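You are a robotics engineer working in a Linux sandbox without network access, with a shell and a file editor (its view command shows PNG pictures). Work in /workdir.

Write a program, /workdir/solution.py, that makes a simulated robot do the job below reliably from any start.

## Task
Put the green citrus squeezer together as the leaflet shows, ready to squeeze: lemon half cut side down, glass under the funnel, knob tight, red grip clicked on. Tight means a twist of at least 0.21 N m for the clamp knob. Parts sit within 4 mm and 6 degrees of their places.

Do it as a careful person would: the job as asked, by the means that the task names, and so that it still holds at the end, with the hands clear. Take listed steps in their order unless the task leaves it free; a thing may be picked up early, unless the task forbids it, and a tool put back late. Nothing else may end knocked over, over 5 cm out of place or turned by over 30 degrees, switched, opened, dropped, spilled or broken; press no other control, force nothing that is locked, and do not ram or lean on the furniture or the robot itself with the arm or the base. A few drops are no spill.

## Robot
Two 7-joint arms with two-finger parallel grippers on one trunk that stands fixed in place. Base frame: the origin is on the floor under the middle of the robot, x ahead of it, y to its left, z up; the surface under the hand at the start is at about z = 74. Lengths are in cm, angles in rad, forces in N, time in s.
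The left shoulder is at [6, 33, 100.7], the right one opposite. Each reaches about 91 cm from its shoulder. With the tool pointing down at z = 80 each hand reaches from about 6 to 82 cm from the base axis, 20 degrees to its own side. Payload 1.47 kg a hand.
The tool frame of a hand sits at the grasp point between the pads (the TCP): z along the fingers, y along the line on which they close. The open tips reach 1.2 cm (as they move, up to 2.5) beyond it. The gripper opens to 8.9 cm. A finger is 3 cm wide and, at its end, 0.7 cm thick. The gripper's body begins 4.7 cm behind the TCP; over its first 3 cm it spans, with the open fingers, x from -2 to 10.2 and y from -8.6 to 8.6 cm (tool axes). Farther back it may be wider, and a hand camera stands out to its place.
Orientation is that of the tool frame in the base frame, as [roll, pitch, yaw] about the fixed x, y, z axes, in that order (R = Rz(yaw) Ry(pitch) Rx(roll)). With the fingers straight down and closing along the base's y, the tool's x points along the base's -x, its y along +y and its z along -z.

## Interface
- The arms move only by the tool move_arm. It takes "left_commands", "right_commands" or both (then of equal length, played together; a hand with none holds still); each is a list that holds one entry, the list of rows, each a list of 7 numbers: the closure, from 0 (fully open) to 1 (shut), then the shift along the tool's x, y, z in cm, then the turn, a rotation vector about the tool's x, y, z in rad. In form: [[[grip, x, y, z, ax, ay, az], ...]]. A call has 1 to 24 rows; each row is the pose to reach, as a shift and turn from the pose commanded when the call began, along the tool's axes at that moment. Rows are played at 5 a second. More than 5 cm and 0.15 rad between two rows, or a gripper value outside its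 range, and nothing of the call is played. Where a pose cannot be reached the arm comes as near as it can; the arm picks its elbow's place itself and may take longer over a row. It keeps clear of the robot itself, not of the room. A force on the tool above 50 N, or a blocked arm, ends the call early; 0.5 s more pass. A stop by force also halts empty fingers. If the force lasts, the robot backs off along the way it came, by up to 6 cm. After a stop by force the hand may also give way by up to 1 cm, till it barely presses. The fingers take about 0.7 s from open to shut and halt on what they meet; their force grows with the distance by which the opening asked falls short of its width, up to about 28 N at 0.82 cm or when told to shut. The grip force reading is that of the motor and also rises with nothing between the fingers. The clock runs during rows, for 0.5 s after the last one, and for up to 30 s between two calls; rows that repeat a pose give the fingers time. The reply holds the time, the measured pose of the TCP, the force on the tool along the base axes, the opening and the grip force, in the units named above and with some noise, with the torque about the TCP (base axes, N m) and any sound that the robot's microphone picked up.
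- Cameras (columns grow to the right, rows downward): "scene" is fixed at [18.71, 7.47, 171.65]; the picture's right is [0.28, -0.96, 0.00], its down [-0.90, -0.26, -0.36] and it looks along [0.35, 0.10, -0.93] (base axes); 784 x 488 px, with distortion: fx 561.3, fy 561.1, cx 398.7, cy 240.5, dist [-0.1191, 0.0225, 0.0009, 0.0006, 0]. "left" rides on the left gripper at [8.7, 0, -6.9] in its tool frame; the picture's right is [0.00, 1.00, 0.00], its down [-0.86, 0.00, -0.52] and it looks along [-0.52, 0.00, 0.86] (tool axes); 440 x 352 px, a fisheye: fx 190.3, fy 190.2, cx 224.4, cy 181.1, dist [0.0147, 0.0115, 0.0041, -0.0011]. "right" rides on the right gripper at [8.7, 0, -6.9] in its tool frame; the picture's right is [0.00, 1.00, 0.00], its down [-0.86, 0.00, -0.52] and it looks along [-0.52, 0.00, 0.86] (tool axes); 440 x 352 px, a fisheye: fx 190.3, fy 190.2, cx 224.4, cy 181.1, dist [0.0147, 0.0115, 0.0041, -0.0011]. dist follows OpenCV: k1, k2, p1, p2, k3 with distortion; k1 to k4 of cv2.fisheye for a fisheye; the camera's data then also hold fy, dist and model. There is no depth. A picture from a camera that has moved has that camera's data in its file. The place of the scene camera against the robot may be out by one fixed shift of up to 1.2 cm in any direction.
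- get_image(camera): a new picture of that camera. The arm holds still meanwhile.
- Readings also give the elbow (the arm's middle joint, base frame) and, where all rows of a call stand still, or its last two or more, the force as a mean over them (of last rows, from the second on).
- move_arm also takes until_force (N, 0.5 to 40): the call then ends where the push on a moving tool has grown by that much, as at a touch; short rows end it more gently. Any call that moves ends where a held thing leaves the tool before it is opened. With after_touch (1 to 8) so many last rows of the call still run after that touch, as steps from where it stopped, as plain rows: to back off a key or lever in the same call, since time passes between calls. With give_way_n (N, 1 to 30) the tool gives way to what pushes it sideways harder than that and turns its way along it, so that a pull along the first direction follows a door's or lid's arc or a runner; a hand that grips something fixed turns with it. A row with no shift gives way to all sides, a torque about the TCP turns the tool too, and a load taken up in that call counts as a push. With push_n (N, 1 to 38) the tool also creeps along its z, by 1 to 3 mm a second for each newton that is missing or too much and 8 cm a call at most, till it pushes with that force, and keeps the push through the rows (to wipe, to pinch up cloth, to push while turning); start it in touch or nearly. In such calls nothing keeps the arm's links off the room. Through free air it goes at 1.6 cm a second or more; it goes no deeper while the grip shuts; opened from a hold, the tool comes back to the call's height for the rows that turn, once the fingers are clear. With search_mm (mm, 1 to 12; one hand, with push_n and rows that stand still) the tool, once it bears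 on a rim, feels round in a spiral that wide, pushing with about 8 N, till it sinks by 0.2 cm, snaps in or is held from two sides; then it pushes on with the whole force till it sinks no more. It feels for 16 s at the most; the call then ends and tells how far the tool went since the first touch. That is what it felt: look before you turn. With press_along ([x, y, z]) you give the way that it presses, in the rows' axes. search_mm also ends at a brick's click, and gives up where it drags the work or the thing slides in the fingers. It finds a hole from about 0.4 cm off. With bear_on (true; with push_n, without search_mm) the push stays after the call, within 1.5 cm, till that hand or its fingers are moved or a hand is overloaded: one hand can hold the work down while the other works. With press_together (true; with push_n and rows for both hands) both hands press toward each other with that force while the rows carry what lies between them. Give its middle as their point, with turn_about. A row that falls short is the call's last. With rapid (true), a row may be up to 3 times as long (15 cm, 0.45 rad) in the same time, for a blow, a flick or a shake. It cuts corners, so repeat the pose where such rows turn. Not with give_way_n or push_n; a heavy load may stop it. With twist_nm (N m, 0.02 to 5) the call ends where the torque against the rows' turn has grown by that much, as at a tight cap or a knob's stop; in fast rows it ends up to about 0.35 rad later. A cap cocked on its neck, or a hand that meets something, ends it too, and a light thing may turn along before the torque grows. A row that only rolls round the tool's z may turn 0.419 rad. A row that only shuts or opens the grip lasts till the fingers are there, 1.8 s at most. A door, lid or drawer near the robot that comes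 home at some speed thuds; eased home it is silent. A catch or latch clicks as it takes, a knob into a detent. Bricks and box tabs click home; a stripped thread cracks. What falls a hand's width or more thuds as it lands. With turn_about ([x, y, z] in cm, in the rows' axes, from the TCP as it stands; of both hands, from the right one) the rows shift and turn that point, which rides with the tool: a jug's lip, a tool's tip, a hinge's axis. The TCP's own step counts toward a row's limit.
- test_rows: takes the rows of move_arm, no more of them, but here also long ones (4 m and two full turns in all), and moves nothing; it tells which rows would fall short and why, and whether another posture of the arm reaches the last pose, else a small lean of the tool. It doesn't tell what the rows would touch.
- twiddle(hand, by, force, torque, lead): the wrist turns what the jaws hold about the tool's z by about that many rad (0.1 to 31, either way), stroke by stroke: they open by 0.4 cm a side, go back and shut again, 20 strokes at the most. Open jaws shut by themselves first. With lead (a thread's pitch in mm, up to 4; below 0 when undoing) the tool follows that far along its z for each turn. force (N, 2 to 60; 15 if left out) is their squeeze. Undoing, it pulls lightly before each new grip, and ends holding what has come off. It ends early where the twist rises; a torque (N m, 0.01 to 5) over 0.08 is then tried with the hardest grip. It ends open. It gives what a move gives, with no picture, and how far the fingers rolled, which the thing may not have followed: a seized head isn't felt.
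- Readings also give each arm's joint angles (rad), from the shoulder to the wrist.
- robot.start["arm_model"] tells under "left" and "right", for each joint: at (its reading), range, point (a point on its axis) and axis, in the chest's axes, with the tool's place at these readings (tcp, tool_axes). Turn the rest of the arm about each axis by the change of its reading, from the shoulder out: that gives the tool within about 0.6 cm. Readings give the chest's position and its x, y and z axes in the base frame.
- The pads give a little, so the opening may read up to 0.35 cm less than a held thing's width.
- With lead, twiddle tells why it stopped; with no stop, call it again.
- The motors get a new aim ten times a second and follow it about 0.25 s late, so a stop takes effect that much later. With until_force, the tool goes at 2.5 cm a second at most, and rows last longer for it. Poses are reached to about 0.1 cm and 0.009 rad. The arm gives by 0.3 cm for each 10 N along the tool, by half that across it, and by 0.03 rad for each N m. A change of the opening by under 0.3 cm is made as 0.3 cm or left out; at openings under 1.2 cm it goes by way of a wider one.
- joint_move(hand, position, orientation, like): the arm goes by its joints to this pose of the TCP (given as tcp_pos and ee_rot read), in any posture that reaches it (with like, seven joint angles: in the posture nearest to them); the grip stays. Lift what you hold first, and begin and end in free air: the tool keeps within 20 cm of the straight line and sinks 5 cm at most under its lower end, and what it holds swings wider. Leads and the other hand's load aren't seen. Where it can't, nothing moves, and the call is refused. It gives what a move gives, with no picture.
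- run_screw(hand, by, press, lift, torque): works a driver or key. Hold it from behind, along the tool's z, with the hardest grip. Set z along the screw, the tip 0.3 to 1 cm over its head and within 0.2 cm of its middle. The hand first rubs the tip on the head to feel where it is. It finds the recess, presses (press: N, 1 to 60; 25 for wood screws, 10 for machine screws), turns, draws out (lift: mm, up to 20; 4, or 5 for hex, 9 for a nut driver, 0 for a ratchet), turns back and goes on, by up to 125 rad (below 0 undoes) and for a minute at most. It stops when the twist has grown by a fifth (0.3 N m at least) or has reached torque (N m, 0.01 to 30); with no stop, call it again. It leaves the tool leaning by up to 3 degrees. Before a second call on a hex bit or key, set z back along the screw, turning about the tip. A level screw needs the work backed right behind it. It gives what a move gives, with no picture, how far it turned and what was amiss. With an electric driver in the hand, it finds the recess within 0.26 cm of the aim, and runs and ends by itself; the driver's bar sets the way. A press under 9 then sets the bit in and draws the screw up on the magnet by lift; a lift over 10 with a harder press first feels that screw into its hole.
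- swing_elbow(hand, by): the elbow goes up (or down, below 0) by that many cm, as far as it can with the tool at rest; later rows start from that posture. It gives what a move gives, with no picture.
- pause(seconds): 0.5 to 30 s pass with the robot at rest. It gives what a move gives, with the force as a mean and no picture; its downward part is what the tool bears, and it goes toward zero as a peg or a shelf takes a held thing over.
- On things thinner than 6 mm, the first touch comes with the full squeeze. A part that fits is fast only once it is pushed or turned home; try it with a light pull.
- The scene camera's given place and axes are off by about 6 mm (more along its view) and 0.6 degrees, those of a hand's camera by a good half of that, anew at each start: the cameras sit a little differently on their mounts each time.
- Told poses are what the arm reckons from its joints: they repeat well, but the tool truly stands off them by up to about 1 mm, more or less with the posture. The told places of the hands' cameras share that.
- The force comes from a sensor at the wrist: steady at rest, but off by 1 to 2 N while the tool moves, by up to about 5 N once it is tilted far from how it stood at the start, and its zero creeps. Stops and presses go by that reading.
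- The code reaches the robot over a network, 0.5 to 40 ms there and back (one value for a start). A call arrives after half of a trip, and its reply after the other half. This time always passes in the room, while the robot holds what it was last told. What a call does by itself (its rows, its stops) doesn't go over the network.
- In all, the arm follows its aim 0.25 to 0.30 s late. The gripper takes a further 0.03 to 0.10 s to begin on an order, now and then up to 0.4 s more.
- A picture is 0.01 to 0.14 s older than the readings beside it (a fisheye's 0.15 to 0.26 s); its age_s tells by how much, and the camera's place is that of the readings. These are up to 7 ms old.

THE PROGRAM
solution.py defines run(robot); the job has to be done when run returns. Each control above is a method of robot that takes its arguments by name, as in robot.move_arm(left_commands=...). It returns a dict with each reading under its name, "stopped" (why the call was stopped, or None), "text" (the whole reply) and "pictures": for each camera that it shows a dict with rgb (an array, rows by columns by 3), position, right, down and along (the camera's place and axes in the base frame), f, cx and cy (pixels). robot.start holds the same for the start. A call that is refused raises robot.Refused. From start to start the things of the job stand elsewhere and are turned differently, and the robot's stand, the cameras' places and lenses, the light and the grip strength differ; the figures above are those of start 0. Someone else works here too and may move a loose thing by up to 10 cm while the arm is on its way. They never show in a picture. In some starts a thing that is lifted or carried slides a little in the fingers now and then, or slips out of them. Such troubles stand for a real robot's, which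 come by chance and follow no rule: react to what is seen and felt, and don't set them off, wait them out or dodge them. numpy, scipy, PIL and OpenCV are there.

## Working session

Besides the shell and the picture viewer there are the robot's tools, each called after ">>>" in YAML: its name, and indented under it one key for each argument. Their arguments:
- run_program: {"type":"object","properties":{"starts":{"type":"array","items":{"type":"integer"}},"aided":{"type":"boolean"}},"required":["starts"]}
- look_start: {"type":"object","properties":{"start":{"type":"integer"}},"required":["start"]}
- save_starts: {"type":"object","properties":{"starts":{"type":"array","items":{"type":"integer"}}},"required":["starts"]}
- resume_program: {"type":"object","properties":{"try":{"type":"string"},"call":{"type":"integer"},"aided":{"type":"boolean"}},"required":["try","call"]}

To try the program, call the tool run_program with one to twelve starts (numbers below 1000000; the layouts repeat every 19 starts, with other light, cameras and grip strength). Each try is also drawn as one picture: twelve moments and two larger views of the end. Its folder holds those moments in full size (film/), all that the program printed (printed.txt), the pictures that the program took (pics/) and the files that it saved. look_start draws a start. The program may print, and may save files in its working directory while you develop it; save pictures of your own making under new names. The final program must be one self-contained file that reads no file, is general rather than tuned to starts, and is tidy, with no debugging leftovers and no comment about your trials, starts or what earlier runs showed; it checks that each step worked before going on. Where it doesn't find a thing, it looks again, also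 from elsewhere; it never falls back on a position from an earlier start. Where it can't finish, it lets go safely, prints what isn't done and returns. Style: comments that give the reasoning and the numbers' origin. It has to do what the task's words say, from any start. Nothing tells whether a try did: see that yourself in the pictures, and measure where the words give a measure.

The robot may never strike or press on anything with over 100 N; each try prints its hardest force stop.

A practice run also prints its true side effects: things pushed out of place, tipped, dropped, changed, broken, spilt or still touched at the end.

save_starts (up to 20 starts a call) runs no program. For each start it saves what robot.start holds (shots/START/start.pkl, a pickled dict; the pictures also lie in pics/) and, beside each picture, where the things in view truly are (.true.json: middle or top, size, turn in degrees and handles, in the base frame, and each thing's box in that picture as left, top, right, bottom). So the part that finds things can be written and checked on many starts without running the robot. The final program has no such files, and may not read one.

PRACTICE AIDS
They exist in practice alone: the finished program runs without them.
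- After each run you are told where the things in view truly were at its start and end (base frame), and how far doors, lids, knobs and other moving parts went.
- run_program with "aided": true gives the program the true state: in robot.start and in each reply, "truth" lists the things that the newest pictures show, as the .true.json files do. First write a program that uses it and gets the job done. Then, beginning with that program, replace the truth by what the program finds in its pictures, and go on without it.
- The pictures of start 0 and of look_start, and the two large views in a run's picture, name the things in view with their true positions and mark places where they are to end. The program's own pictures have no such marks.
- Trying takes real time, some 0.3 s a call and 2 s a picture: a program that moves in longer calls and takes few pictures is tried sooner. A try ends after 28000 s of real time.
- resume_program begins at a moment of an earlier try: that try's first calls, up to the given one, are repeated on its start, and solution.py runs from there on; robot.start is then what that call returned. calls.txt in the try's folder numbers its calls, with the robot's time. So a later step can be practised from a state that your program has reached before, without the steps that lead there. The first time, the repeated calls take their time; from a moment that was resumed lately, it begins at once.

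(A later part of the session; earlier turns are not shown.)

View /workdir/v/late125.png

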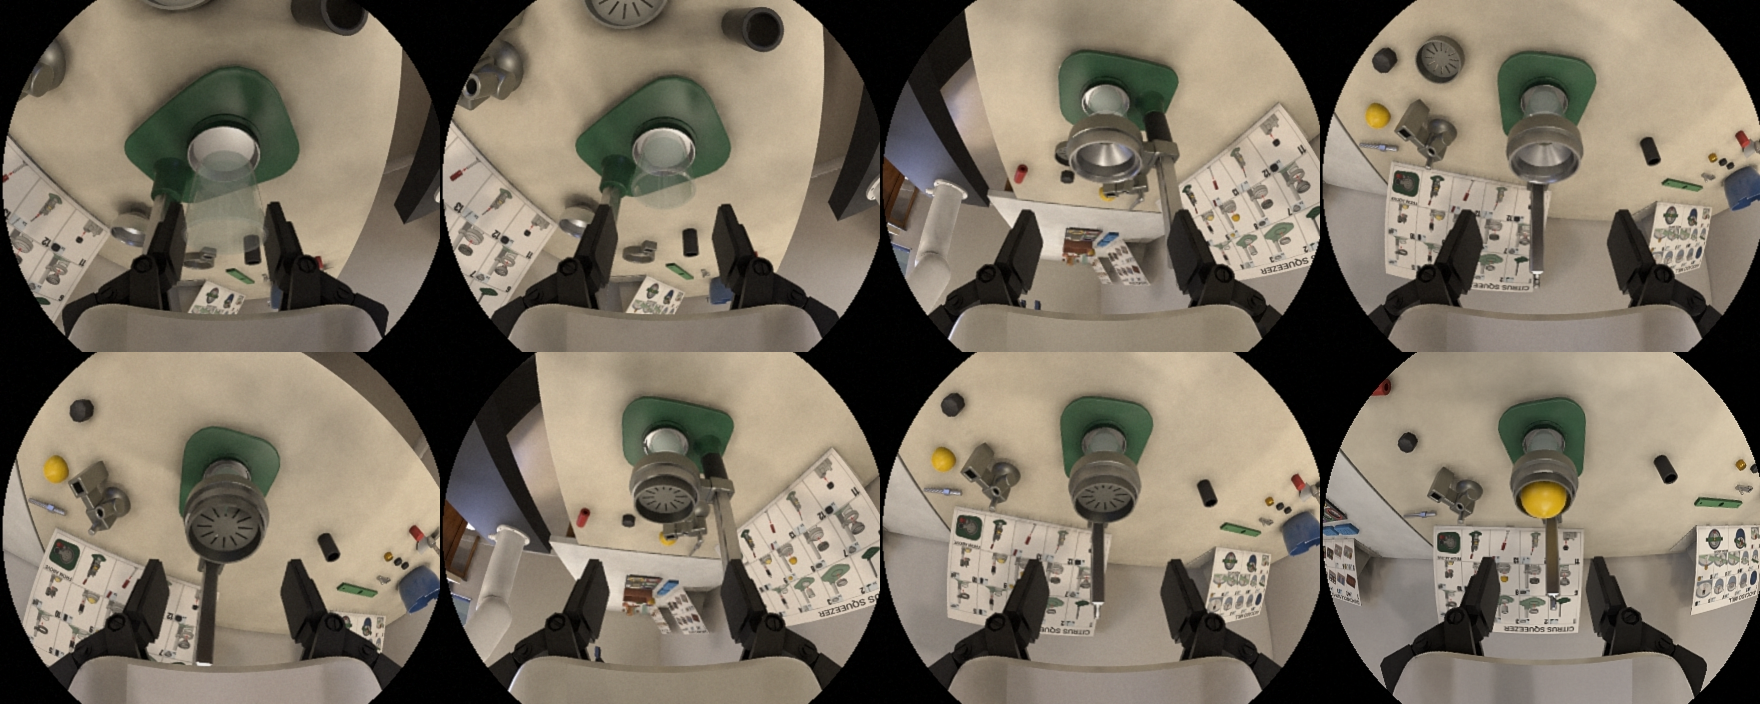

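```bash
cd /workdir; sed -n 330,770p solution.py
```

```text
    s = Shape().circle(3.49, 4.36).circle(2.9, 2.49).circle(1.1, 0.89)
    s.lathe([(1.25, 0), (1.25, 0.8)], frustum_planes(1.2, 0, 1.2, 1), 0)
    s.lathe([(1.25, 0.8), (3.02, 2.2)], frustum_planes(1.1, 0.85, 2.92, 2.35), 0)
    return s.lathe([(3.02, 2.2), (3.5, 4.38)], frustum_planes(2.95, 2.2, 3.2, 4.38), 0.3)


def strainer_shape():
    s = Shape().circle(3.06, 1.58).circle(2.9, 1.68).circle(2.9, 0.27).circle(3.07, 0.04, 0.3)
    return s.lathe([(3.04, 0), (3.08, 1.6)], capped(frustum_planes(2.92, 0.26, 2.9, 1.68), 0.26, 2), 0.5)


def lemon_shape():
    dome = [(2.46 * np.cos(a) ** 0.91, 2.98 * np.sin(a) ** 0.71) for a in np.linspace(0, 1.5, 24)]
    return Shape(0.1).circle(2.44, 0).lathe(dome)


def head_shape():
    s = Shape().block(square(1.35), 0, 6.0, prism_planes(square(0.87)), inset=0.06).loop(square(0.87), 6.0, 2, 0.15)
    s.block(rectangle(1.35, 3.74, -0.62, 0.62), 2.7, 5.68)
    s.block(rectangle(3.74, 7.6, -1.24, 1.24), 2.4, 5.9, inset=0.08)
    s.at(pose((6.2, 0, 0))).circle(0.595, 8.1).lathe([(0.595, 5.9), (0.595, 8.1)])
    s.circle(2.98, 0).lathe([(2.98, 0), (2.7, 0.8), (2.0, 1.6), (1.0, 2.1)], weight=0)
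    s.at(pose((5.01, 0, 4.08), EX * -np.pi / 2)).circle(1.17, 4.06).lathe([(1.17, 1.3), (1.17, 4.06)])
    s.at(SOCKET).circle(0.9, 0).circle(0.52, -0.08, 2)
    return s.lathe([(0.9, -2.2), (0.9, 0)], frustum_planes(0.55, -2, 0.55, 0))


def knob_shape():
    return Shape(0.15).block(polygon(1.6, 8, np.pi / 8), 0.06, 1.9, trim=0.1)


def rod_shape():
    s = Shape().circle(0.49, 0, 2).lathe([(0.49, 0), (0.49, ROD_STUB)])
    s.block(polygon(0.86, 6, np.pi / 6), ROD_STUB, ROD_COLLAR, trim=0.05)
    return s.lathe([(0.49, ROD_COLLAR), (0.49, ROD_LENGTH - 0.05)]).circle(0.49, ROD_LENGTH - 0.05, 2)


def grip_shape():
    s = Shape().circle(1.19, 0.03, 2).circle(1.12, GRIP_LENGTH - 0.03, 2)
    return s.lathe([(1.2, 0), (1.2, GRIP_LENGTH)])


def leaflet_shape():
    """A board on its lower front edge, leaning back along x."""
    s = Shape(0.8, 1.0).at(pose(turn=EY * np.radians(22)))
    corners = [(0, -21, 0), (0, 21, 0), (0, 21, 28.5), (0, -21, 28.5)]
    for a, b in zip(corners, corners[1:] + corners[:1]):
        s.line(a, b)
    s.block(rectangle(0, 0.4, -21, 21), 0, 28.5, weight=0)
    s.skin = s.skin * (1, 1.04, 1.02) - 0.8 * EX  # it is light and less well measured than the parts
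    return s


SHAPES = dict(leaflet=leaflet_shape(), stand=stand_shape(), dish=dish_shape(), glass=glass_shape(), sleeve=sleeve_shape(),
              bracket=bracket_shape(), funnel=funnel_shape(), strainer=strainer_shape(), lemon=lemon_shape(),
              head=head_shape(), knob=knob_shape(), rod=rod_shape(), grip=grip_shape())

# The leaflet's steps 2 to 13: each part, what it is lined up with, and its place in that one's frame.
# The heights are the sums of the parts below.
STEPS = [("dish", "stand", pose((CUP_AXIS, 0, 1.4))), ("glass", "stand", pose((CUP_AXIS, 0, 1.65))),
         ("sleeve", "stand", pose((0, 0, 4.8))), ("bracket", "stand", pose((0, 0, 9.6))),
         ("funnel", "stand", pose((CUP_AXIS, 0, 8.0))), ("strainer", "funnel", pose((0, 0, 3.65))),
         ("lemon", "stand", pose((CUP_AXIS, 0, 11.95))), ("sleeve", "stand", pose((0, 0, 11.4))),
         ("head", "stand", pose((0, 0, 16.2))), ("knob", "stand", pose((0, 0, SHOULDER))),
         ("rod", "head", SOCKET @ pose((0, 0, -ROD_DEPTH))), ("grip", "rod", pose((0, 0, ROD_LENGTH - GRIP_DEPTH)))]

# How a part lies on the table, before its own shift and turn. The rod rests on
# a flat of its collar and on its long end, so its stub points 2 degrees up.
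LYING = dict(rod=pose((0, 0, 0.75), EY * np.radians(92)) @ pose((0, 0, -4.0)),
             grip=pose((0, 0, 1.2), EY * np.pi / 2) @ pose((0, 0, -GRIP_LENGTH / 2)))


def tipped(foot, shoulder):
    """How a round part lies that has fallen over onto two of its edges, each given as (radius, z)."""
    at = pose(turn=EY * np.arctan2(shoulder[1] - foot[1], shoulder[0] - foot[0]))
    return shifted(at, -apply(at, (foot[0], 0, foot[1]))[2] * EZ)


LENGTHS = dict(grip=GRIP_LENGTH, knob=1.96, sleeve=4.76, dish=1.3, strainer=1.68)  # of parts with two like ends
FLOORS = dict(dish=2.66, strainer=2.9)  # the radii inside


def end_for_end(kind):
    return pose((0, 0, LENGTHS[kind]), np.pi * EX)


# How parts can come to lie that fall over when they slip from the fingers; the lemon rests on its dome at 149 degrees.
FALLEN = dict(sleeve=[tipped((1.42, 0), (1.42, 4.76))], glass=[tipped((2.13, 0.1), (2.64, 5.62))],
              funnel=[tipped((1.27, 0), (3.0, 2.28)), tipped((3.02, 2.2), (3.5, 4.38)), tipped((3.5, 4.38), (0, 4.38))],
              lemon=[tipped((1.4, 2.64), (0.54, 3.15)), tipped((0.1, 2.98), (0, 2.98))],
              knob=[tipped((1.48, 0), (1.48, 1.9)), tipped((1.48, 1.9), (0, 1.9))],
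              dish=[end_for_end("dish")], strainer=[end_for_end("strainer")])


def rests(kind):
    """The ways in which a part may lie, the usual one first."""
    return [LYING.get(kind, np.eye(4))] + FALLEN.get(kind, [])


# What shows against the table: each part's colour, and its silhouette where that isn't its whole shape.
PAINT = dict(stand="green", glass="clear", sleeve="black", knob="black", lemon="yellow", grip="red")
CLEARNESS = defaultdict(lambda: 1.0, glass=0.65)  # the glass's edges get that share of the others' support
SILHOUETTES = dict(SHAPES, stand=base_shape(), glass=Shape().lathe([(2.1, 0), (2.64, 5.62)]))
ROUND_KINDS = ("dish", "glass", "sleeve", "funnel", "strainer", "lemon")


def on_end(at):
    return abs(at[2, 2]) > 0.9


def spins(kind, at):
    """Whether a turn about the upright leaves the part as it is."""
    return kind in ROUND_KINDS and on_end(at)


class Thing:
    """A shape somewhere: its pose is in the base frame, or in the tool frame of the hand that carries it."""

    def __init__(self, kind, at, carrier=None, shape=None):
        self.kind, self.pose, self.carrier = kind, at, carrier
        self.shape = shape or SHAPES[kind]

    @property
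    def middle(self):
        return apply(self.pose, self.shape.ball[0])


# ---------------------------------------------------------------- the gripper
# Sizes from the task's description and from a look with the other hand's camera.

FULL_GAP = 8.88
FINGER_HALF_WIDTH = 1.55
CAMERA_MOUNT = pose((8.65, 0, -6.94), unit([[0, 1, 0], [-0.856, 0, -0.517], [-0.517, 0, 0.856]]).T)


def tip_reach(gap):
    """How far the tips stand beyond the TCP: they swing on 5.5 cm links, 1.2 cm when open, 2.5 cm at most."""
    return np.sqrt(5.5 ** 2 - (gap / 2 - 0.9) ** 2) - 3.0


def pointing(azimuth, tilt):
    """Tool axes with the fingers down, leaning by tilt toward the azimuth; at tilt > 0 the camera is on the low side."""
    return (yawed(azimuth) @ pose(turn=np.diag([-1.0, 1, -1])) @ pose(turn=EY * -tilt))[:3, :3]


@lru_cache(None)
def hand_balls(gap):
    """Rows of x, y, z and radius in the tool frame: exact at the fingers, 3 mm too large elsewhere."""
    g, tip, balls = gap / 2, tip_reach(gap), []
    for s in (-1, 1):
        balls += [(x, s * (g + 0.33), tip - z, 0.33) for x in (-1.25, -0.4, 0.4, 1.25) for z in (0.3, 1.0)]
        balls += [(x, s * (g + 0.7), tip - z, 0.7) for x in (-0.9, 0, 0.9) for z in (2.1, 3.2)]
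        balls += [(x, s * (g + 1.0), tip - 4.7, 1.2) for x in (-0.6, 0.6)]
        balls += [(0, s * (3.3 + 0.4 * gap), tip - 6, 1.3), (0, s * (5 + 0.33 * gap), tip - 7.6, 1.3)]
        balls += [(0, s * 2.8, -7.3, 2.8), (0, s * 2.1, -10, 3.5), (0, s * 1.1, -13, 4.1)]
    balls += [(x, y, -6, 1.4) for x in (-1.2, 1.2) for y in (-4, -2, 0, 2, 4)]
    balls += [(0, 0, z, 4.3) for z in (-17, -21, -26)]
    balls += [(-4.4, y, z, 1.85) for y in (-1.6, 0, 1.6) for z in (-9.2, -11.1)]  # the box opposite the camera
    balls += [(9.2, 0, -8.3, 2.4), (6.8, 0, -10.3, 1.1), (5, 0, -11.6, 1.1)]  # the camera and its stalk
    return np.array(balls)


@lru_cache(None)
def hand_shape(gap):
    """The hand as it hides things, and the fingers' outline against the table as its own camera sees it."""
    g, tip, w, s = gap / 2, tip_reach(gap), FINGER_HALF_WIDTH, Shape(0.15, 2.0)
    for k in (-1, 1):
        s.line((w - 0.11, k * (g + 0.25), tip - 0.1), (w - 0.11, k * (g + 0.55), tip - 0.1), 3)
        s.line((w, k * (g + 0.69), tip - 0.3), (w, k * (g + 0.69), tip - 1.3))
        if gap > 3:
            s.line((1.15, k * g, tip - 0.2), (-1.15, k * g, tip - 0.2))
            s.line((-1.45, k * g, tip - 0.6), (-1.45, k * g, tip - 2.6))
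        s.block(rectangle(-w, w, *sorted((k * g, k * (g + 0.66)))), tip - 4, tip, weight=0)
        s.block(rectangle(-1.1, 1.1, *sorted((k * g, k * (g + 1.4)))), tip - 4, tip - 1.4, weight=0)
        s.block(rectangle(-1.6, 1.6, *sorted((k * g, k * (g + 2.0)))), tip - 7, tip - 3.8, weight=0)
        s.block(rectangle(-1.2, 1.2, *sorted((k * 2.0, k * (6 + 0.3 * gap)))), -9, tip - 5, weight=0)
    s.block(rectangle(-2.6, 2.6, -5.2, 5.2), -15, -4.7, weight=0)
    return s


# ---------------------------------------------------------------- seeing
# A thing is measured by laying its outline over pictures and moving it until
# the outline sits on the pictures' edges.

class Camera:
    def __init__(self, name):
        self.name = name
        self.fix = np.eye(4)  # where the camera truly sits, seen from its told pose


class Picture:
    def __init__(self, data, camera, tools, gaps, arms):
        self.camera, self.data, self.gaps, self.arms = camera, data, dict(gaps), arms
        axes = np.array([data["right"], data["down"], data["along"]]).T
        self.told = pose(data["position"], Rotation.from_matrix(axes).as_matrix())
        self.tools = {**tools, camera.name: self.told @ inv(CAMERA_MOUNT)}
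        self.rgb, self.loads = np.asarray(data["rgb"]), []

    @property
    def frame(self):
        return self.told @ self.camera.fix

    @property
    @lru_cache(10)
    def slopes(self):
        """The smoothed picture and its change per pixel along the columns and the rows."""
        smooth = cv2.GaussianBlur(self.rgb.astype(np.float32), (0, 0), 0.6)
        return smooth, cv2.Scharr(smooth, -1, 1, 0) / 32, cv2.Scharr(smooth, -1, 0, 1) / 32

    def pixels(self, c):
        """Pixels of points given in the camera's own axes, by OpenCV's fisheye model."""
        d, r = self.data, np.hypot(c[..., 0], c[..., 1]) + 1e-9
        t = np.arctan2(r, c[..., 2])
        scale = t * np.polyval([*d["dist"][3::-1], 1], np.minimum(t * t, 2)) / r
        return np.stack([d["f"] * c[..., 0] * scale + d["cx"], d["fy"] * c[..., 1] * scale + d["cy"]], -1)

    def project(self, points):
        return self.pixels(apply(inv(self.frame), points))

    def inside(self, uv, border=3):
        rows, columns = self.rgb.shape[:2]
        framed = (np.abs(uv - (columns / 2, rows / 2)) < (columns / 2 - border, rows / 2 - border)).all(-1)
        radius = np.linalg.norm(uv - (self.data["cx"], self.data["cy"]), axis=-1)
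        return framed & (radius < 1.12 * self.data["f"] - border)  # the lens lights a circle only

    def placed(self, thing):
        return thing.pose if thing.carrier is None else self.tools[thing.carrier] @ thing.pose

    def hidden(self, points, things=(), fingers=True):
        """Which points (base frame) lie behind other things or behind the robot."""
        eye = self.frame[:3, 3]
        covers = [(t.shape, self.placed(t)) for t in things]
        if fingers:
            covers += [(hand_shape(round(self.gaps[h], 1)), self.tools[h]) for h in HANDS]
        out = np.zeros(len(points), bool)
        for shape, at in covers:
            back = inv(at)
            out |= shape.hides(apply(back, points), apply(back, eye), -0.06)
        for middle, radius in ((b[:3], b[3]) for b in self.arms[other(self.camera.name)] if b[3] > 2):
            rays = eye - points
            t = np.clip(((middle - points) * rays).sum(1) / (rays * rays).sum(1), 0, 1)
            out |= np.linalg.norm(points + t[:, None] * rays - middle, axis=1) < radius
        return out

    def sample(self, image, uv):
        uv = uv.astype(np.float32)
        return cv2.remap(image, uv[..., 0], uv[..., 1], cv2.INTER_LINEAR, borderMode=cv2.BORDER_REPLICATE)

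    def edges_across(self, uv, normals, reach):
        """Edges met along each normal: offsets in half pixels, their quality (0 to 1) and their exact offsets."""
        steps = np.arange(-np.ceil(reach) - 2, np.ceil(reach) + 2.1, 0.5)
        tangents = np.c_[-normals[:, 1], normals[:, 0]]
        line = uv[:, None] + steps[:, None] * normals[:, None]
        smooth, dx, dy = (sum(self.sample(image, line + k * tangents[:, None]) for k in (-1.3, 0, 1.3)) / 3
                          for image in self.slopes)
        nx, ny = normals.T[:, :, None, None]
        across, along = np.linalg.norm(dx * nx + dy * ny, axis=2), np.linalg.norm(dy * nx - dx * ny, axis=2)
        before, after = np.roll(across, 1, 1), np.roll(across, -1, 1)
        peak = (across > before) & (across >= after)
        peak[:, [0, -1]] = False
        # An edge counts by its contrast over the grain, by running the right way,
        # and less beside a stronger one, where sharpening draws a false edge.
        quality = across ** 2 / (across ** 2 + (1.5 + 0.015 * smooth.mean(2)) ** 2)
        quality *= (across ** 2 / (across ** 2 + along ** 2 + 1e-6)) ** 2
        quality *= np.sqrt(across / (ndimage.maximum_filter1d(across, 11, axis=1) + 1e-6))
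        exact = steps + 0.25 * np.clip((before - after) / (before - 2 * across + after - 1e-6), -2, 2)
        return steps, quality * peak, exact


class Sighting:
    """The visible outline of one thing in one picture, and how it moves with the thing and the camera."""

    def __init__(self, thing, picture, others):
        self.thing, self.picture = thing, picture
        at = picture.placed(thing)
        points, tangents, weights = thing.shape.outline(apply(inv(at), picture.frame[:3, 3]))
        world = apply(at, points)
        uv = picture.project(world)
        drawn = (picture.project(world + 0.01 * tangents @ at[:3, :3].T) - uv) / 0.01
        keep = picture.inside(uv) & ~picture.hidden(world, [t for t in others if t is not thing], thing.kind != "hand")
        self.points, self.uv = points[keep], uv[keep]
        self.normals = unit(np.c_[-drawn[keep, 1], drawn[keep, 0]])
        # Points that crowd within two pixels of each other share their evidence.
        self.weights = weights[keep] * np.minimum(1, np.linalg.norm(drawn[keep], axis=1) * thing.shape.step / 2)

    def linearised(self, pivot):
        """Pixels now, and their change along the normals with a small move of the thing (about pivot) and the camera."""
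        picture, thing = self.picture, self.thing
        view = inv(picture.frame) @ picture.placed(thing) @ inv(thing.pose) @ pivot
        local = apply(inv(pivot) @ thing.pose, self.points)
        c = apply(view, local)
        uv = picture.pixels(c)
        rate = np.stack([((picture.pixels(c + 1e-3 * e) - uv) * self.normals).sum(1) / 1e-3 for e in np.eye(3)], 1)
        turned = rate @ view[:3, :3]
        return uv, np.c_[turned, np.cross(local, turned)], -np.c_[rate, np.cross(c, rate)]


class Unknown:
    """A thing whose pose is in doubt by sigma (three shifts, three turns) along the axes of pivot."""

    def __init__(self, thing, sigma, pivot=None):
        self.thing, self.start = thing, thing.pose.copy()
        self.sigma = np.maximum(np.array(sigma, float), 1e-5)
        self.pivot = pose(thing.middle) if pivot is None else pivot
        self.x = np.zeros(6)

    def move(self, by):
        self.x = self.x + by
        self.thing.pose = self.pivot @ pose(self.x[:3], self.x[3:]) @ inv(self.pivot) @ self.start

    @property
    def moved_pivot(self):
        return self.pivot @ pose(self.x[:3])


def sightings(thing, pictures, others):
    found = [Sighting(thing, picture, others) for picture in pictures
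             if thing.kind != "hand" or picture.camera.name == thing.carrier]
    return [s for s in found if len(s.points) >= 6]


def support(thing, pictures, others, tolerance=0.8):
    """The share of the visible outline that lies on edges, and how much outline is visible."""
    hit = total = 0.0
    for s in sightings(thing, pictures, others):
        _, quality, exact = s.picture.edges_across(s.uv, s.normals, 2)
        hit += s.weights @ (quality * np.exp(-0.5 * (exact / tolerance) ** 2)).max(1)
        total += s.weights.sum()
    return hit / (total + 1e-6), total


def hunt(unknown, pictures, others, scale=1.0):
    """Try many poses within the doubt and take the one whose outline meets most edges."""
    sigma, tables = unknown.sigma * scale, []
    for s in sightings(unknown.thing, pictures, others):
        every = slice(None, None, 1 + len(s.points) // 160)
        rate = s.linearised(unknown.moved_pivot)[1][every]
        reach = min(24.0, 2 + 2.2 * np.linalg.norm(rate * sigma, axis=1).max())
        steps, quality, _ = s.picture.edges_across(s.uv[every], s.normals[every], reach)
        tables.append((rate, steps, quality * (s.weights[every] * every.step)[:, None], reach))
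    if not tables:
        return
    draws = np.random.default_rng(0).normal(size=(700, 6))
    draws[0] = 0
    seeds = np.zeros((1, 6))
    for spread in (1.1, 0.4, 0.15):
        trials = (seeds[:, None] + draws[:700 // len(seeds)] * sigma * spread).reshape(-1, 6)
        score = np.zeros(len(trials))
        for rate, steps, quality, reach in tables:
            blur = 2 * max(0.7, reach * spread / 12)  # in half pixels
            kernel = np.exp(-0.5 * (np.arange(-int(3 * blur), int(3 * blur) + 1) / blur) ** 2)
            near = ndimage.grey_dilation(np.log(quality + 1e-6), structure=np.log(kernel)[None], mode="nearest")
            index = np.clip(np.rint((trials @ rate.T - steps[0]) * 2).astype(int), 0, len(steps) - 1)
            score += np.exp(near)[np.arange(len(rate)), index].sum(1)
        score *= 1 - 0.004 * (((trials + unknown.x) / unknown.sigma) ** 2).sum(1)
        seeds = trials[np.argsort(-score)[:7]]
    unknown.move(seeds[0])


def nearest_edges(sighting, uv, width):
    """Offsets to the edges that lie within about width pixels of the outline, and how much each counts."""
    _, quality, exact = sighting.picture.edges_across(uv, sighting.normals, 2 * width)
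    liking = quality * np.exp(-0.5 * (exact / width) ** 2)
    return exact[np.arange(len(uv)), liking.argmax(1)], sighting.weights * liking.max(1)


def own_fit(sighting, uv, width):
    """Offsets to where the outline was found in this picture alone; far-off finds count less."""
    offset = ((sighting.uv - uv) * sighting.normals).sum(1)
    return offset, sighting.weights / (1 + np.mean(offset ** 2) / width ** 2) ** 2


def adjust(unknowns, cameras, seen, match, width):
    """One least-squares step for several things at once and for the cameras' mounts; returns their covariance."""
    # The mounts are told to be off by about 3 mm (more along the view) and 0.35 degrees.
    doubts = [u.sigma for u in unknowns] + [np.array([0.3, 0.3, 0.5, 0.007, 0.007, 0.007])] * len(cameras)
    state = [u.x for u in unknowns] + [np.r_[c.fix[:3, 3], rotvec(c.fix[:3, :3])] for c in cameras]
    normal = np.diag(np.concatenate(doubts) ** -2.0)
    pull = -normal @ np.concatenate(state)
    for i, s in seen:
        uv, rate, by_camera = s.linearised(unknowns[i].moved_pivot)
        offset, weight = match(s, uv, width)
        columns = np.arange(6 * i, 6 * i + 6)
        if s.picture.camera in cameras:
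            j = 6 * (len(unknowns) + cameras.index(s.picture.camera))
            columns, rate = np.r_[columns, j:j + 6], np.c_[rate, by_camera]
        normal[np.ix_(columns, columns)] += rate.T @ (rate * weight[:, None])
        pull[columns] += rate.T @ (weight * offset)
    step = np.linalg.solve(normal, pull).reshape(-1, 6)
    for u, by in zip(unknowns, step):
        u.move(by)
    for camera, by in zip(cameras, step[len(unknowns):]):
        camera.fix = camera.fix @ pose(by[:3], by[3:])
    return np.linalg.inv(normal)


def polish(unknowns, pictures, others, cameras=(), widths=(1.6, 1.1, 0.8, 0.7)):
    for k, width in enumerate(widths):
        if k % 2 == 0:
            seen = [(i, s) for i, u in enumerate(unknowns) for s in sightings(u.thing, pictures, others)]
        covariance = adjust(unknowns, cameras, seen, nearest_edges, width)
    return covariance


def calibrate(unknowns, pictures, others, cameras, doubt):
    """Find each outline in each picture by itself, then move things and mounts until all the finds agree."""
    seen = []
    for (i, u), picture in product(enumerate(unknowns), pictures):
        kept = u.thing.pose
        free = Unknown(u.thing, (doubt, doubt, doubt, 0.015, 0.015, 0.03))
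        if sightings(u.thing, [picture], others) and measure(free, [picture], others) > 0.4:
            seen += [(i, s) for s in sightings(u.thing, [picture], others)]
        u.thing.pose = kept
    for width in (12, 6, 3, 2, 1.2, 0.8):
        adjust(unknowns, cameras, seen, own_fit, width)
    polish(unknowns, pictures, others, cameras, (1.3, 1.1, 0.9, 0.8, 0.7, 0.7))


def measure(unknown, pictures, others):
    """Find a thing within its doubt; returns the support for the pose that it then has."""
    hunt(unknown, pictures, others)
    hunt(unknown, pictures, others, 0.3)
    polish([unknown], pictures, others)
    return support(unknown.thing, pictures, others)[0]


def on_table(thing, shift, turn):
    """The doubt of a thing that rests on the table: the told heights are good to about 1 mm."""
    return Unknown(thing, (shift, shift, 0.04, 0, 0, 0 if spins(thing.kind, thing.pose) else turn))


def open_fingers(hand):
    """The open fingers as a landmark: they tie a camera's mount to its tool."""
    fingers = Thing("hand", np.eye(4), hand, hand_shape(round(FULL_GAP, 1)))
    return Unknown(fingers, (0.04, 0.02, 0.04, 0, 0, 0), np.eye(4))


# ---------------------------------------------------------------- finding
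# A picture is laid out on the table's plane. The table is plain, so whatever
# differs from it there is a thing, and a shape's silhouette tells which.
```

```bash
cd /workdir; sed -n 770,1130p solution.py
```

```text
CELL = 0.25
GRID = np.stack(np.meshgrid(np.arange(24, 100, CELL), np.arange(-56, 76, CELL), TABLE, indexing="ij"), -1)[:, :, 0]


def cell_of(point):
    return np.rint((np.asarray(point)[..., :2] - GRID[0, 0, :2]) / CELL).astype(int)


def grown(mask, cm):
    """The mask made wider by so many cm, or narrower below 0."""
    n = 2 * int(round(abs(cm) / CELL)) + 1
    change = cv2.dilate if cm > 0 else cv2.erode
    return change(mask.astype(np.uint8), cv2.getStructuringElement(cv2.MORPH_ELLIPSE, (n, n))) > 0


def patches(mask, least):
    """The connected parts of a mask that cover more than so many square cm."""
    labels = ndimage.label(mask)[0]
    return [labels == k for k in np.flatnonzero(np.bincount(labels.ravel()) * CELL ** 2 > least) if k]


def cut(image, corner, size):
    """A window of a map, with zeros beyond the map's border."""
    move = np.float32([[1, 0, -corner[1]], [0, 1, -corner[0]]])
    return cv2.warpAffine(image, move, (int(size[1]), int(size[0])), flags=cv2.INTER_NEAREST)


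def ramp(values, none, full):
    return np.clip((values - none) / (full - none), 0, 1).astype(np.float32)


def surface(colour, plain, sample):
    """Follow the light and shade of the surface that the sample cells show: its colour, and where it lies bare."""
    usual = np.median(colour[sample], 0)
    likely = bare = plain & (np.abs(colour - usual) < (0.6, 0.035, 0.05)).all(2)
    for _ in range(3):
        weight = bare.astype(np.float32)[..., None]
        ground = cv2.GaussianBlur(colour * weight, (0, 0), 8) + 0.002 * usual
        ground /= cv2.GaussianBlur(weight, (0, 0), 8)[..., None] + 0.002
        bare = likely & (np.abs(colour - ground) < (0.08, 0.02, 0.03)).all(2)
    return ground, bare


def paints(contrast, rough):
    """How well each cell fits each colour. The contrasts are logarithms; shadows darken the table by up to 0.3."""
    light, red, yellow = contrast.transpose(2, 0, 1)
    maps = dict(green=ramp(red, -0.09, -0.16), red=ramp(red, 0.2, 0.36), yellow=ramp(yellow, 0.2, 0.45))
    grey = 1 - np.max(list(maps.values()), 0)
    maps["odd"] = np.max([ramp(light, -0.28, -0.45), ramp(light, 0.08, 0.16), ramp(red, -0.007, -0.016),
                          ramp(yellow, -0.014, -0.03), ramp(rough, 10, 18), 1 - grey], 0)
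    maps["black"] = grey * ramp(light, -0.5, -0.78)
    maps["steel"] = grey * maps["odd"] * (1 - 0.4 * ramp(light, -0.8, -1.1))
    maps["clear"] = grey * ramp(red, -0.005, -0.013) * ramp(light, -0.45, -0.25) * ramp(yellow, -0.07, -0.04)
    return maps


class TopView:
    def __init__(self, picture):
        self.picture, self.eye = picture, picture.frame[:3, 3]
        uv, coarse = picture.project(GRID), GRID[::4, ::4]
        covered = picture.hidden(coarse.reshape(-1, 3), picture.loads).reshape(coarse.shape[:2])
        # Pixels per cm along the line of sight, where they are fewest.
        self.sharpness = np.float32(picture.data["f"] * (self.eye[2] - TABLE) / ((GRID - self.eye) ** 2).sum(2)).clip(0, 9)
        self.seen = picture.inside(uv, 6) & (self.sharpness > 2.2) & ~grown(covered.repeat(4, 0).repeat(4, 1), 1)
        self.open = self.seen
        smooth, dx, dy = picture.slopes
        rgb = picture.sample(smooth, uv) + 10
        r, g, b = np.log(rgb).transpose(2, 0, 1)
        colour = cv2.GaussianBlur(np.dstack([(r + g + b) / 3, r - g, g - b]), (0, 0), 0.8)
        rough = cv2.blur(picture.sample(np.sqrt((dx * dx + dy * dy).mean(2)), uv) / rgb.mean(2), (3, 3))
        # The work table is what most of the ground ahead of the robot shows.
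        ahead = self.seen & (np.abs(GRID[..., :2] - (60, 20)) < (18, 42)).all(2)
        ahead = ahead if ahead.any() else ~ahead
        rough /= np.percentile(rough[ahead], 35) + 1e-6
        plain = self.seen & (rough < 2.2)
        ground, bare = surface(colour, plain, ahead & (rough < 2.2))
        # Its edge is a line that parts it from a floor of much the same colour, which shows only near the robot.
        self.table = np.zeros(self.seen.shape, bool)
        for cells in patches(grown(bare, -0.25), 100):
            self.table |= cells & (GRID[cells][:, 0].max() > 50)
        # A part may also stand on the paler table that joins it on the right.
        paler = plain & (colour[..., 0] > ground[..., 0] - 0.1) & (colour[..., 2] < ground[..., 2] - 0.06)
        for cells in sorted(patches(paler, 100), key=np.sum)[-1:]:
            if GRID[cells][:, 1].mean() < 0:
                pale = surface(colour, plain & ~bare, cells)[0]
                nearer = ndimage.distance_transform_edt(~cells) < ndimage.distance_transform_edt(~self.table | cells)
                ground = np.where(nearer[..., None], pale, ground)
                self.table |= cells
        self.paints = {name: np.uint8(255 * paint) for name, paint in paints(colour - ground, rough).items()}

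    def silhouette(self, shape, at):
        """The corner cell of a window round the shape, and the cells in it that the shape covers."""
        points = apply(at, shape.beads)
        reach = (self.eye[2] - TABLE) / np.maximum(self.eye[2] - points[:, 2:], 0.2 * (self.eye[2] - TABLE))
        cells = cell_of(self.eye + (points - self.eye) * reach)
        corner = np.clip(cells.min(0) - 9, 0, np.array(GRID.shape[:2]) - 1)
        end = np.maximum(cells.max(0) + 9, corner + 1)
        window, back = GRID[corner[0]:end[0], corner[1]:end[1]], inv(at)
        mask = shape.hides(apply(back, window.reshape(-1, 3)), apply(back, self.eye), 0)
        return corner, mask.reshape(window.shape[:2])

    def explain(self, things, top):
        """Leave open only that part of the table's top which these things don't account for."""
        covered = np.zeros(self.seen.shape, bool)
        for thing in things:
            if thing.carrier is None and thing.kind != "other":
                (i, j), mask = self.silhouette(thing.shape if thing.kind != "glass" else SILHOUETTES["glass"], thing.pose)
                covered[i:i + mask.shape[0], j:j + mask.shape[1]] |= mask
        self.open = self.seen & top & ~grown(covered, 0.75)
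        return self

    def worth(self, point, cells):
        """How good a view of this place these cells give, in pixels per cm."""
        return cut(self.sharpness * cells, cell_of(point) - 12, (25, 25)).mean()

    def overlap(self, kind, at, reach):
        """For each shift within reach (cells): the right colour inside the silhouette, its area, that colour round it."""
        corner, mask = self.silhouette(SILHOUETTES[kind], at)
        size = np.array(mask.shape) + 2 * reach
        seen = cut(self.open.view(np.uint8), corner - reach, size).astype(np.float32)
        paint = cut(self.paints[PAINT.get(kind, "steel")], corner - reach, size) * seen / 255
        rim = 0.3 * (grown(mask, 0.5) & ~mask) + (grown(mask, 1.75) & ~grown(mask, 0.5))
        # What can't be seen counts a little against the shape, so that it isn't found behind things.
        return [cv2.matchTemplate(image, np.float32(cells), cv2.TM_CCORR)
                for image, cells in ((paint, mask), (0.1 + 0.9 * seen, mask), (paint, rim))]


def table_top(views):
    """The cells of the tables, which stand square to the robot; one view alone may take some floor for table."""
    top = np.zeros(GRID.shape[:2], bool)
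    agreed = np.sum([v.table for v in views], 0) > 0.4 * np.sum([v.seen for v in views], 0)
    for cells in patches(grown(agreed, -0.25), 150):
        columns = np.flatnonzero(cells.any(0))
        front = int(np.percentile(cells.argmax(0)[columns], 25))
        top[front:np.flatnonzero(cells.any(1))[-1], columns[0]:columns[-1]] = True
    return top


class Spot:
    """A patch of the table where something unexplained stands; slack is how far from its middle that may be."""

    def __init__(self, cells, maps, slack=1.5):
        self.cells, self.maps, self.slack, self.points = cells, maps, slack, GRID[cells]
        self.colours = {name: paint[cells].sum() * CELL ** 2 for name, paint in maps.items()}
        self.middle = (self.points.min(0) + self.points.max(0)) / 2
        self.radius = np.linalg.norm(self.points - self.middle, axis=1).max()
        self.depths = CELL * ndimage.distance_transform_edt(cells)[cells]
        self.solid = self.depths.max() > 1.15  # thinner spots are shadows and the table's edge

    def pieces(self):
        """A wide spot is several things run together: pieces the size of the rod, round its thickest places."""
        left, pieces = self.depths * (self.radius > 5), []
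        while left.max() > 0.45 and len(pieces) < 8:
            middle = self.points[left.argmax()]
            pieces.append(Spot(self.cells & (np.linalg.norm(GRID - middle, axis=2) < 6), self.maps, 4))
            left = left * (np.linalg.norm(self.points - middle, axis=1) > 5)
        return pieces


def spots(views, known):
    """Patches that most views see covered: seen from elsewhere, a thing covers other table, but the same foot."""
    top = table_top(views)
    weights = [v.sharpness ** 2 * v.explain(known, top).open for v in views]
    total = 255 * (sum(weights) + 1e-3)
    mean = {name: sum(w * v.paints[name] for w, v in zip(weights, views)) / total for name in views[0].paints}
    return [Spot(cells, mean) for cells in patches(grown(grown(grown(mean["odd"] > 0.55, -0.25), 0.75), -0.5), 2)]


def placings(kind, spot, rest):
    """The ways in which a part may rest like that with its middle on a spot, and the step in yaw between them."""
    period = np.pi / 4 if kind == "knob" and on_end(rest) else np.pi if kind in (*LENGTHS, "rod") else 2 * np.pi
    count = 1 if spins(kind, rest) else int(np.ceil(period / (0.21 if kind == "rod" else 0.4)))
    poses = [yawed(k * period / count, TABLE * EZ) @ rest for k in range(count)]
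    return [shifted(at, (spot.middle - apply(at, SILHOUETTES[kind].ball[0])) * (1, 1, 0)) for at in poses], period / count


def likeness(kind, at, views, reach):
    """The best overlap (0 to 1) of silhouette and colour within reach cm of the pose, and the pose that has it."""
    cells = int(reach / CELL)
    inside, area, round_it = np.sum([v.overlap(kind, at, cells) for v in views], 0)
    score = inside / (area + 1) * inside / (inside + round_it + 1)
    best = np.unravel_index(score.argmax(), score.shape)
    return float(score[best]), shifted(at, np.r_[(np.array(best) - cells) * CELL, 0])


def spun(kind, at, angle):
    """A resting part turned about the upright through its middle."""
    return turned_about(at, apply(at, SILHOUETTES[kind].ball[0]), EZ * angle)


def fit(kind, rest, spot, views, known):
    """The part that would explain a spot best, and how well: the overlap of its silhouette times its edges' support."""
    size = SILHOUETTES[kind].ball[1]
    if spot.colours[PAINT.get(kind, "steel")] < 0.15 * size ** 2 or spot.radius < (0.8 if kind == "rod" else 0.35) * size:
        return 0.0, None
    worths = np.array([v.worth(spot.middle, v.open) for v in views])
    views = [views[i] for i in np.argsort(-worths)[:4] if worths[i] >= 0.5 * worths.max()]
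    pictures = [v.picture for v in views]
    reach = min(abs(spot.radius - size) + spot.slack, 8)
    poses, step = placings(kind, spot, rest)
    rough = sorted((likeness(kind, at, views[:2], reach) for at in poses), key=lambda r: -r[0])
    found = [(0.0, None)]
    tried = rough if kind == "lemon" else rough[:3]  # its silhouette hardly tells which way it leans
    for at in [at for score, at in tried if score > max(0.3, 0.85 * rough[0][0])]:
        turns = (0,) if spins(kind, rest) else np.arange(-2, 3) * step / 5
        thing = Thing(kind, max((likeness(kind, spun(kind, at, a), views, 1) for a in turns), key=lambda r: r[0])[1])
        if kind == "rod":
            edges = rod_ends(thing, pictures)
        else:
            edges = measure(on_table(thing, 0.3, step / 4), pictures, known)
        found.append((edges * likeness(kind, thing.pose, views, 0.25)[0], thing))
    return max(found, key=lambda f: f[0])


def rod_ends(rod, pictures):
    """Slide the rod, and turn it end for end, to where its middle line changes at its ends and at the collar's.

    Its long edges are of no use: the polished steel mirrors the table. Returns how clear the changes are (0 to 1).
    """
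    along = np.arange(-25, 10 * ROD_LENGTH + 26) / 10
    strip = np.stack(np.meshgrid((0.0,), (-0.25, 0, 0.25), along, indexing="ij"), -1)[0]
    strip[..., 0] -= 0.35  # the top of the rod
    change = np.zeros(len(along))
    for picture in pictures:
        colour = np.log(picture.sample(picture.slopes[0], picture.project(apply(rod.pose, strip))) + 10)
        step = np.linalg.norm(ndimage.gaussian_filter1d(colour, 2, axis=1, order=1), axis=2).mean(0)
        change += step / (step + 3 * np.median(step) + 1e-6) / len(pictures)
    marks = np.array([0, ROD_STUB, ROD_COLLAR, ROD_LENGTH])
    clear, slide, turned = max((np.interp(slide + ends, along, change).mean(), slide, turned)
                               for slide in np.arange(-10, 11) / 10
                               for turned, ends in enumerate((marks, ROD_LENGTH - marks)))
    rod.pose = shifted(rod.pose, slide * rod.pose[:3, 2] * (1, 1, 0))
    rod.pose = spun("rod", rod.pose, np.pi * turned)
    return clear


def identify(kinds, places, views, known, dropped):
    """Share the spots out among the wanted kinds so that the fits are best in sum; returns (score, thing) pairs."""
    fits = {}
    for kind in set(kinds):
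        ways = rests(kind)[:None if dropped else 1]
        fits[kind] = [max((fit(kind, rest, spot, views, known) for rest in ways), key=lambda f: f[0]) for spot in places]
    table = np.array([[score for score, _ in fits[kind]] for kind in kinds]).reshape(len(kinds), len(places))
    shared = [fits[kinds[i]][j] for i, j in zip(*linear_sum_assignment(-table ** 2)) if table[i, j] > 0]
    found = []
    for score, thing in sorted(shared, key=lambda f: -f[0]):
        if all(np.linalg.norm((thing.middle - t.middle)[:2]) > 2.5 for _, t in found):  # two spots, one thing
            found.append((score, thing))
    return found


def hole_vote(part, pictures, others):
    """Above 0 where the pictures show the part's hole at the end where its pose has it, below 0 where at the other."""
    ring, vote = np.array([heading(a) for a in np.arange(8) * np.pi / 4]), 0.0
    for picture, (z, outward) in product(pictures, ((0, -1), (LENGTHS[part.kind], 1))):
        points = apply(part.pose, np.stack([0.25 * ring, 0.88 * ring]) + z * EZ)
        ray, uv = picture.frame[:3, 3] - points.mean((0, 1)), picture.project(points)
        sharpness = picture.data["f"] * outward * (part.pose[:3, 2] @ ray) / (ray @ ray)
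        hidden = picture.hidden(points.reshape(-1, 3), [t for t in others if t is not part]).any()
        if sharpness > 1.5 and picture.inside(uv).all() and not hidden:
            middle, wall = np.median(picture.sample(picture.slopes[0], uv)[..., 0], 1)
            vote += outward * sharpness ** 2 * (middle / (wall + 1) - 0.77)  # a hole has 0.3 to 0.7 of the wall's light
    return vote


def floor_vote(part, pictures, others):
    """The same for dish and strainer: seen aslant, an upright one shows where its floor meets its far wall."""
    foot, vote = pose((*part.pose[:2, 3], TABLE + 0.27)), 0.0
    for picture in pictures:
        x, y, z = ray = foot[:3, 3] - picture.frame[:3, 3]
        corners, arc = polygon(FLOORS[part.kind], 24, np.arctan2(y, x) - np.pi / 4)[:7], Shape()
        for a, b in zip(corners, corners[1:]):
            arc.line((*a, 0), (*b, 0))
        share, seen = support(Thing("floor", foot, shape=arc), [picture], [t for t in others if t is not part], 1.5)
        if seen > 10 and picture.data["f"] * np.hypot(x, y) / (ray @ ray) > 4:  # pixels for each cm of the wall
            vote += share - 0.3
    return vote * part.pose[2, 2]


def face(part, pictures, others):
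    """Turn a part's pose end for end if the pictures say so; tells whether it did."""
    wrong = (floor_vote if part.kind in FLOORS else hole_vote)(part, pictures, others) < 0
    if wrong:
        part.pose = part.pose @ end_for_end(part.kind)
    return wrong


def find_parts(kinds, views, known, dropped):
    """The scores of the parts that are found, by part.

    Once a part is accounted for, one close beside it has a spot of its own; in the last round spots are cut up.
    """
    found, left = {}, list(kinds)
    for cut_up in (False, False, True):
        places = spots(views, known + list(found)) if left else []
        places = [piece for spot in places for piece in spot.pieces()] if cut_up else places
        for score, part in identify(left, places, views, known + list(found), dropped):
            if score > (0.3 if cut_up else 0.25) * CLEARNESS[part.kind]:
                found[part] = score
                left.remove(part.kind)
    return found


def clutter(views, known):
    """Whatever else stands about, as heaps that are the higher the wider they are."""
    heaps, skins = Shape(), cKDTree(np.vstack([apply(t.pose, t.shape.skin)[:, :2] for t in known]))
    for spot in spots(views, known):
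        if spot.solid and np.median(skins.query(spot.points[:, :2])[0]) > 2:  # nearer than that it is a thing's shadow
            heaps.skin = np.vstack([heaps.skin, spot.points + np.minimum(1 + 3.4 * spot.depths, 11)[:, None] * EZ])
    heaps.points = np.zeros((1, 3))
    return Thing("other", np.eye(4), shape=heaps)


def find_stand(views, shape=SHAPES["stand"]):
    """The stand as the newest view that shows it well has it. One view alone needs no calibration.

    Parts on the stand cover half its green foot, so the colour only proposes places and the edges decide.
    """
    for view in views[::-1]:
        found = [(0.0, None)]
        for spot in (s for s in spots([view], []) if s.colours["green"] > 25):
            poses, step = placings("stand", spot, np.eye(4))
            rough = sorted((likeness("stand", at, [view], 8) for at in poses), key=lambda r: -r[0])
            for _, at in rough[:8]:
                stand = Thing("stand", at, shape=shape)
                for shift, turn in ((0.8, step / 3), (0.3, step / 8)):
                    edges = measure(on_table(stand, shift, turn), [view.picture], [])
                if likeness("stand", stand.pose, [view], 0.25)[0] > 0.7 * rough[0][0] > 0.15:
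                    found.append((edges, stand))
        score, stand = max(found, key=lambda f: f[0])
        if score > 0.48:
            return Thing("stand", stand.pose)
    return None


def find_leaflet(views):
    """The leaflet's foot is a straight line of 42 cm, with table before it and at its ends, and none behind it."""
    table = grown(np.any([v.table for v in views], 0), 0.75)
    covered = np.float32(np.any([v.seen for v in views], 0) * np.where(table, -1, 1))
    x, y = np.meshgrid(np.arange(-56, 57) * CELL, np.arange(-112, 113) * CELL, indexing="ij")
    found = []
    for yaw in np.radians(np.arange(-20, 21, 2)):
        deep, wide = x * np.cos(yaw) + y * np.sin(yaw), np.abs(y * np.cos(yaw) - x * np.sin(yaw))
        zones = ((deep > 0) & (deep < 7) & (wide < 21), (deep < 0) & (deep > -3) & (wide < 21),
                 (deep > 0) & (deep < 4) & (wide > 21) & (wide < 26))
        pattern = sum(share * zone / zone.sum() for share, zone in zip((0.5, -0.3, -0.2), zones))
        score = cv2.filter2D(covered, -1, np.float32(pattern), borderType=cv2.BORDER_CONSTANT)
        best = np.unravel_index(score.argmax(), score.shape)
        found.append((score[best], yaw, *GRID[best][:2]))
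    score, yaw, x, y = max(found)
    if score < 0.55:
        return None
    leaflet = Thing("leaflet", yawed(yaw, (x, y, TABLE)))
    measure(on_table(leaflet, 0.5, 0.015), [v.picture for v in views], [])
    return leaflet

# ---------------------------------------------------------------- the arms

TURN_COST = 20.0  # cm of shift that count as much as 1 rad of turn
ROW_SHIFT, ROW_TURN = 3.0, 0.13  # a row in free air; the limits are 5 cm and 0.15 rad
```

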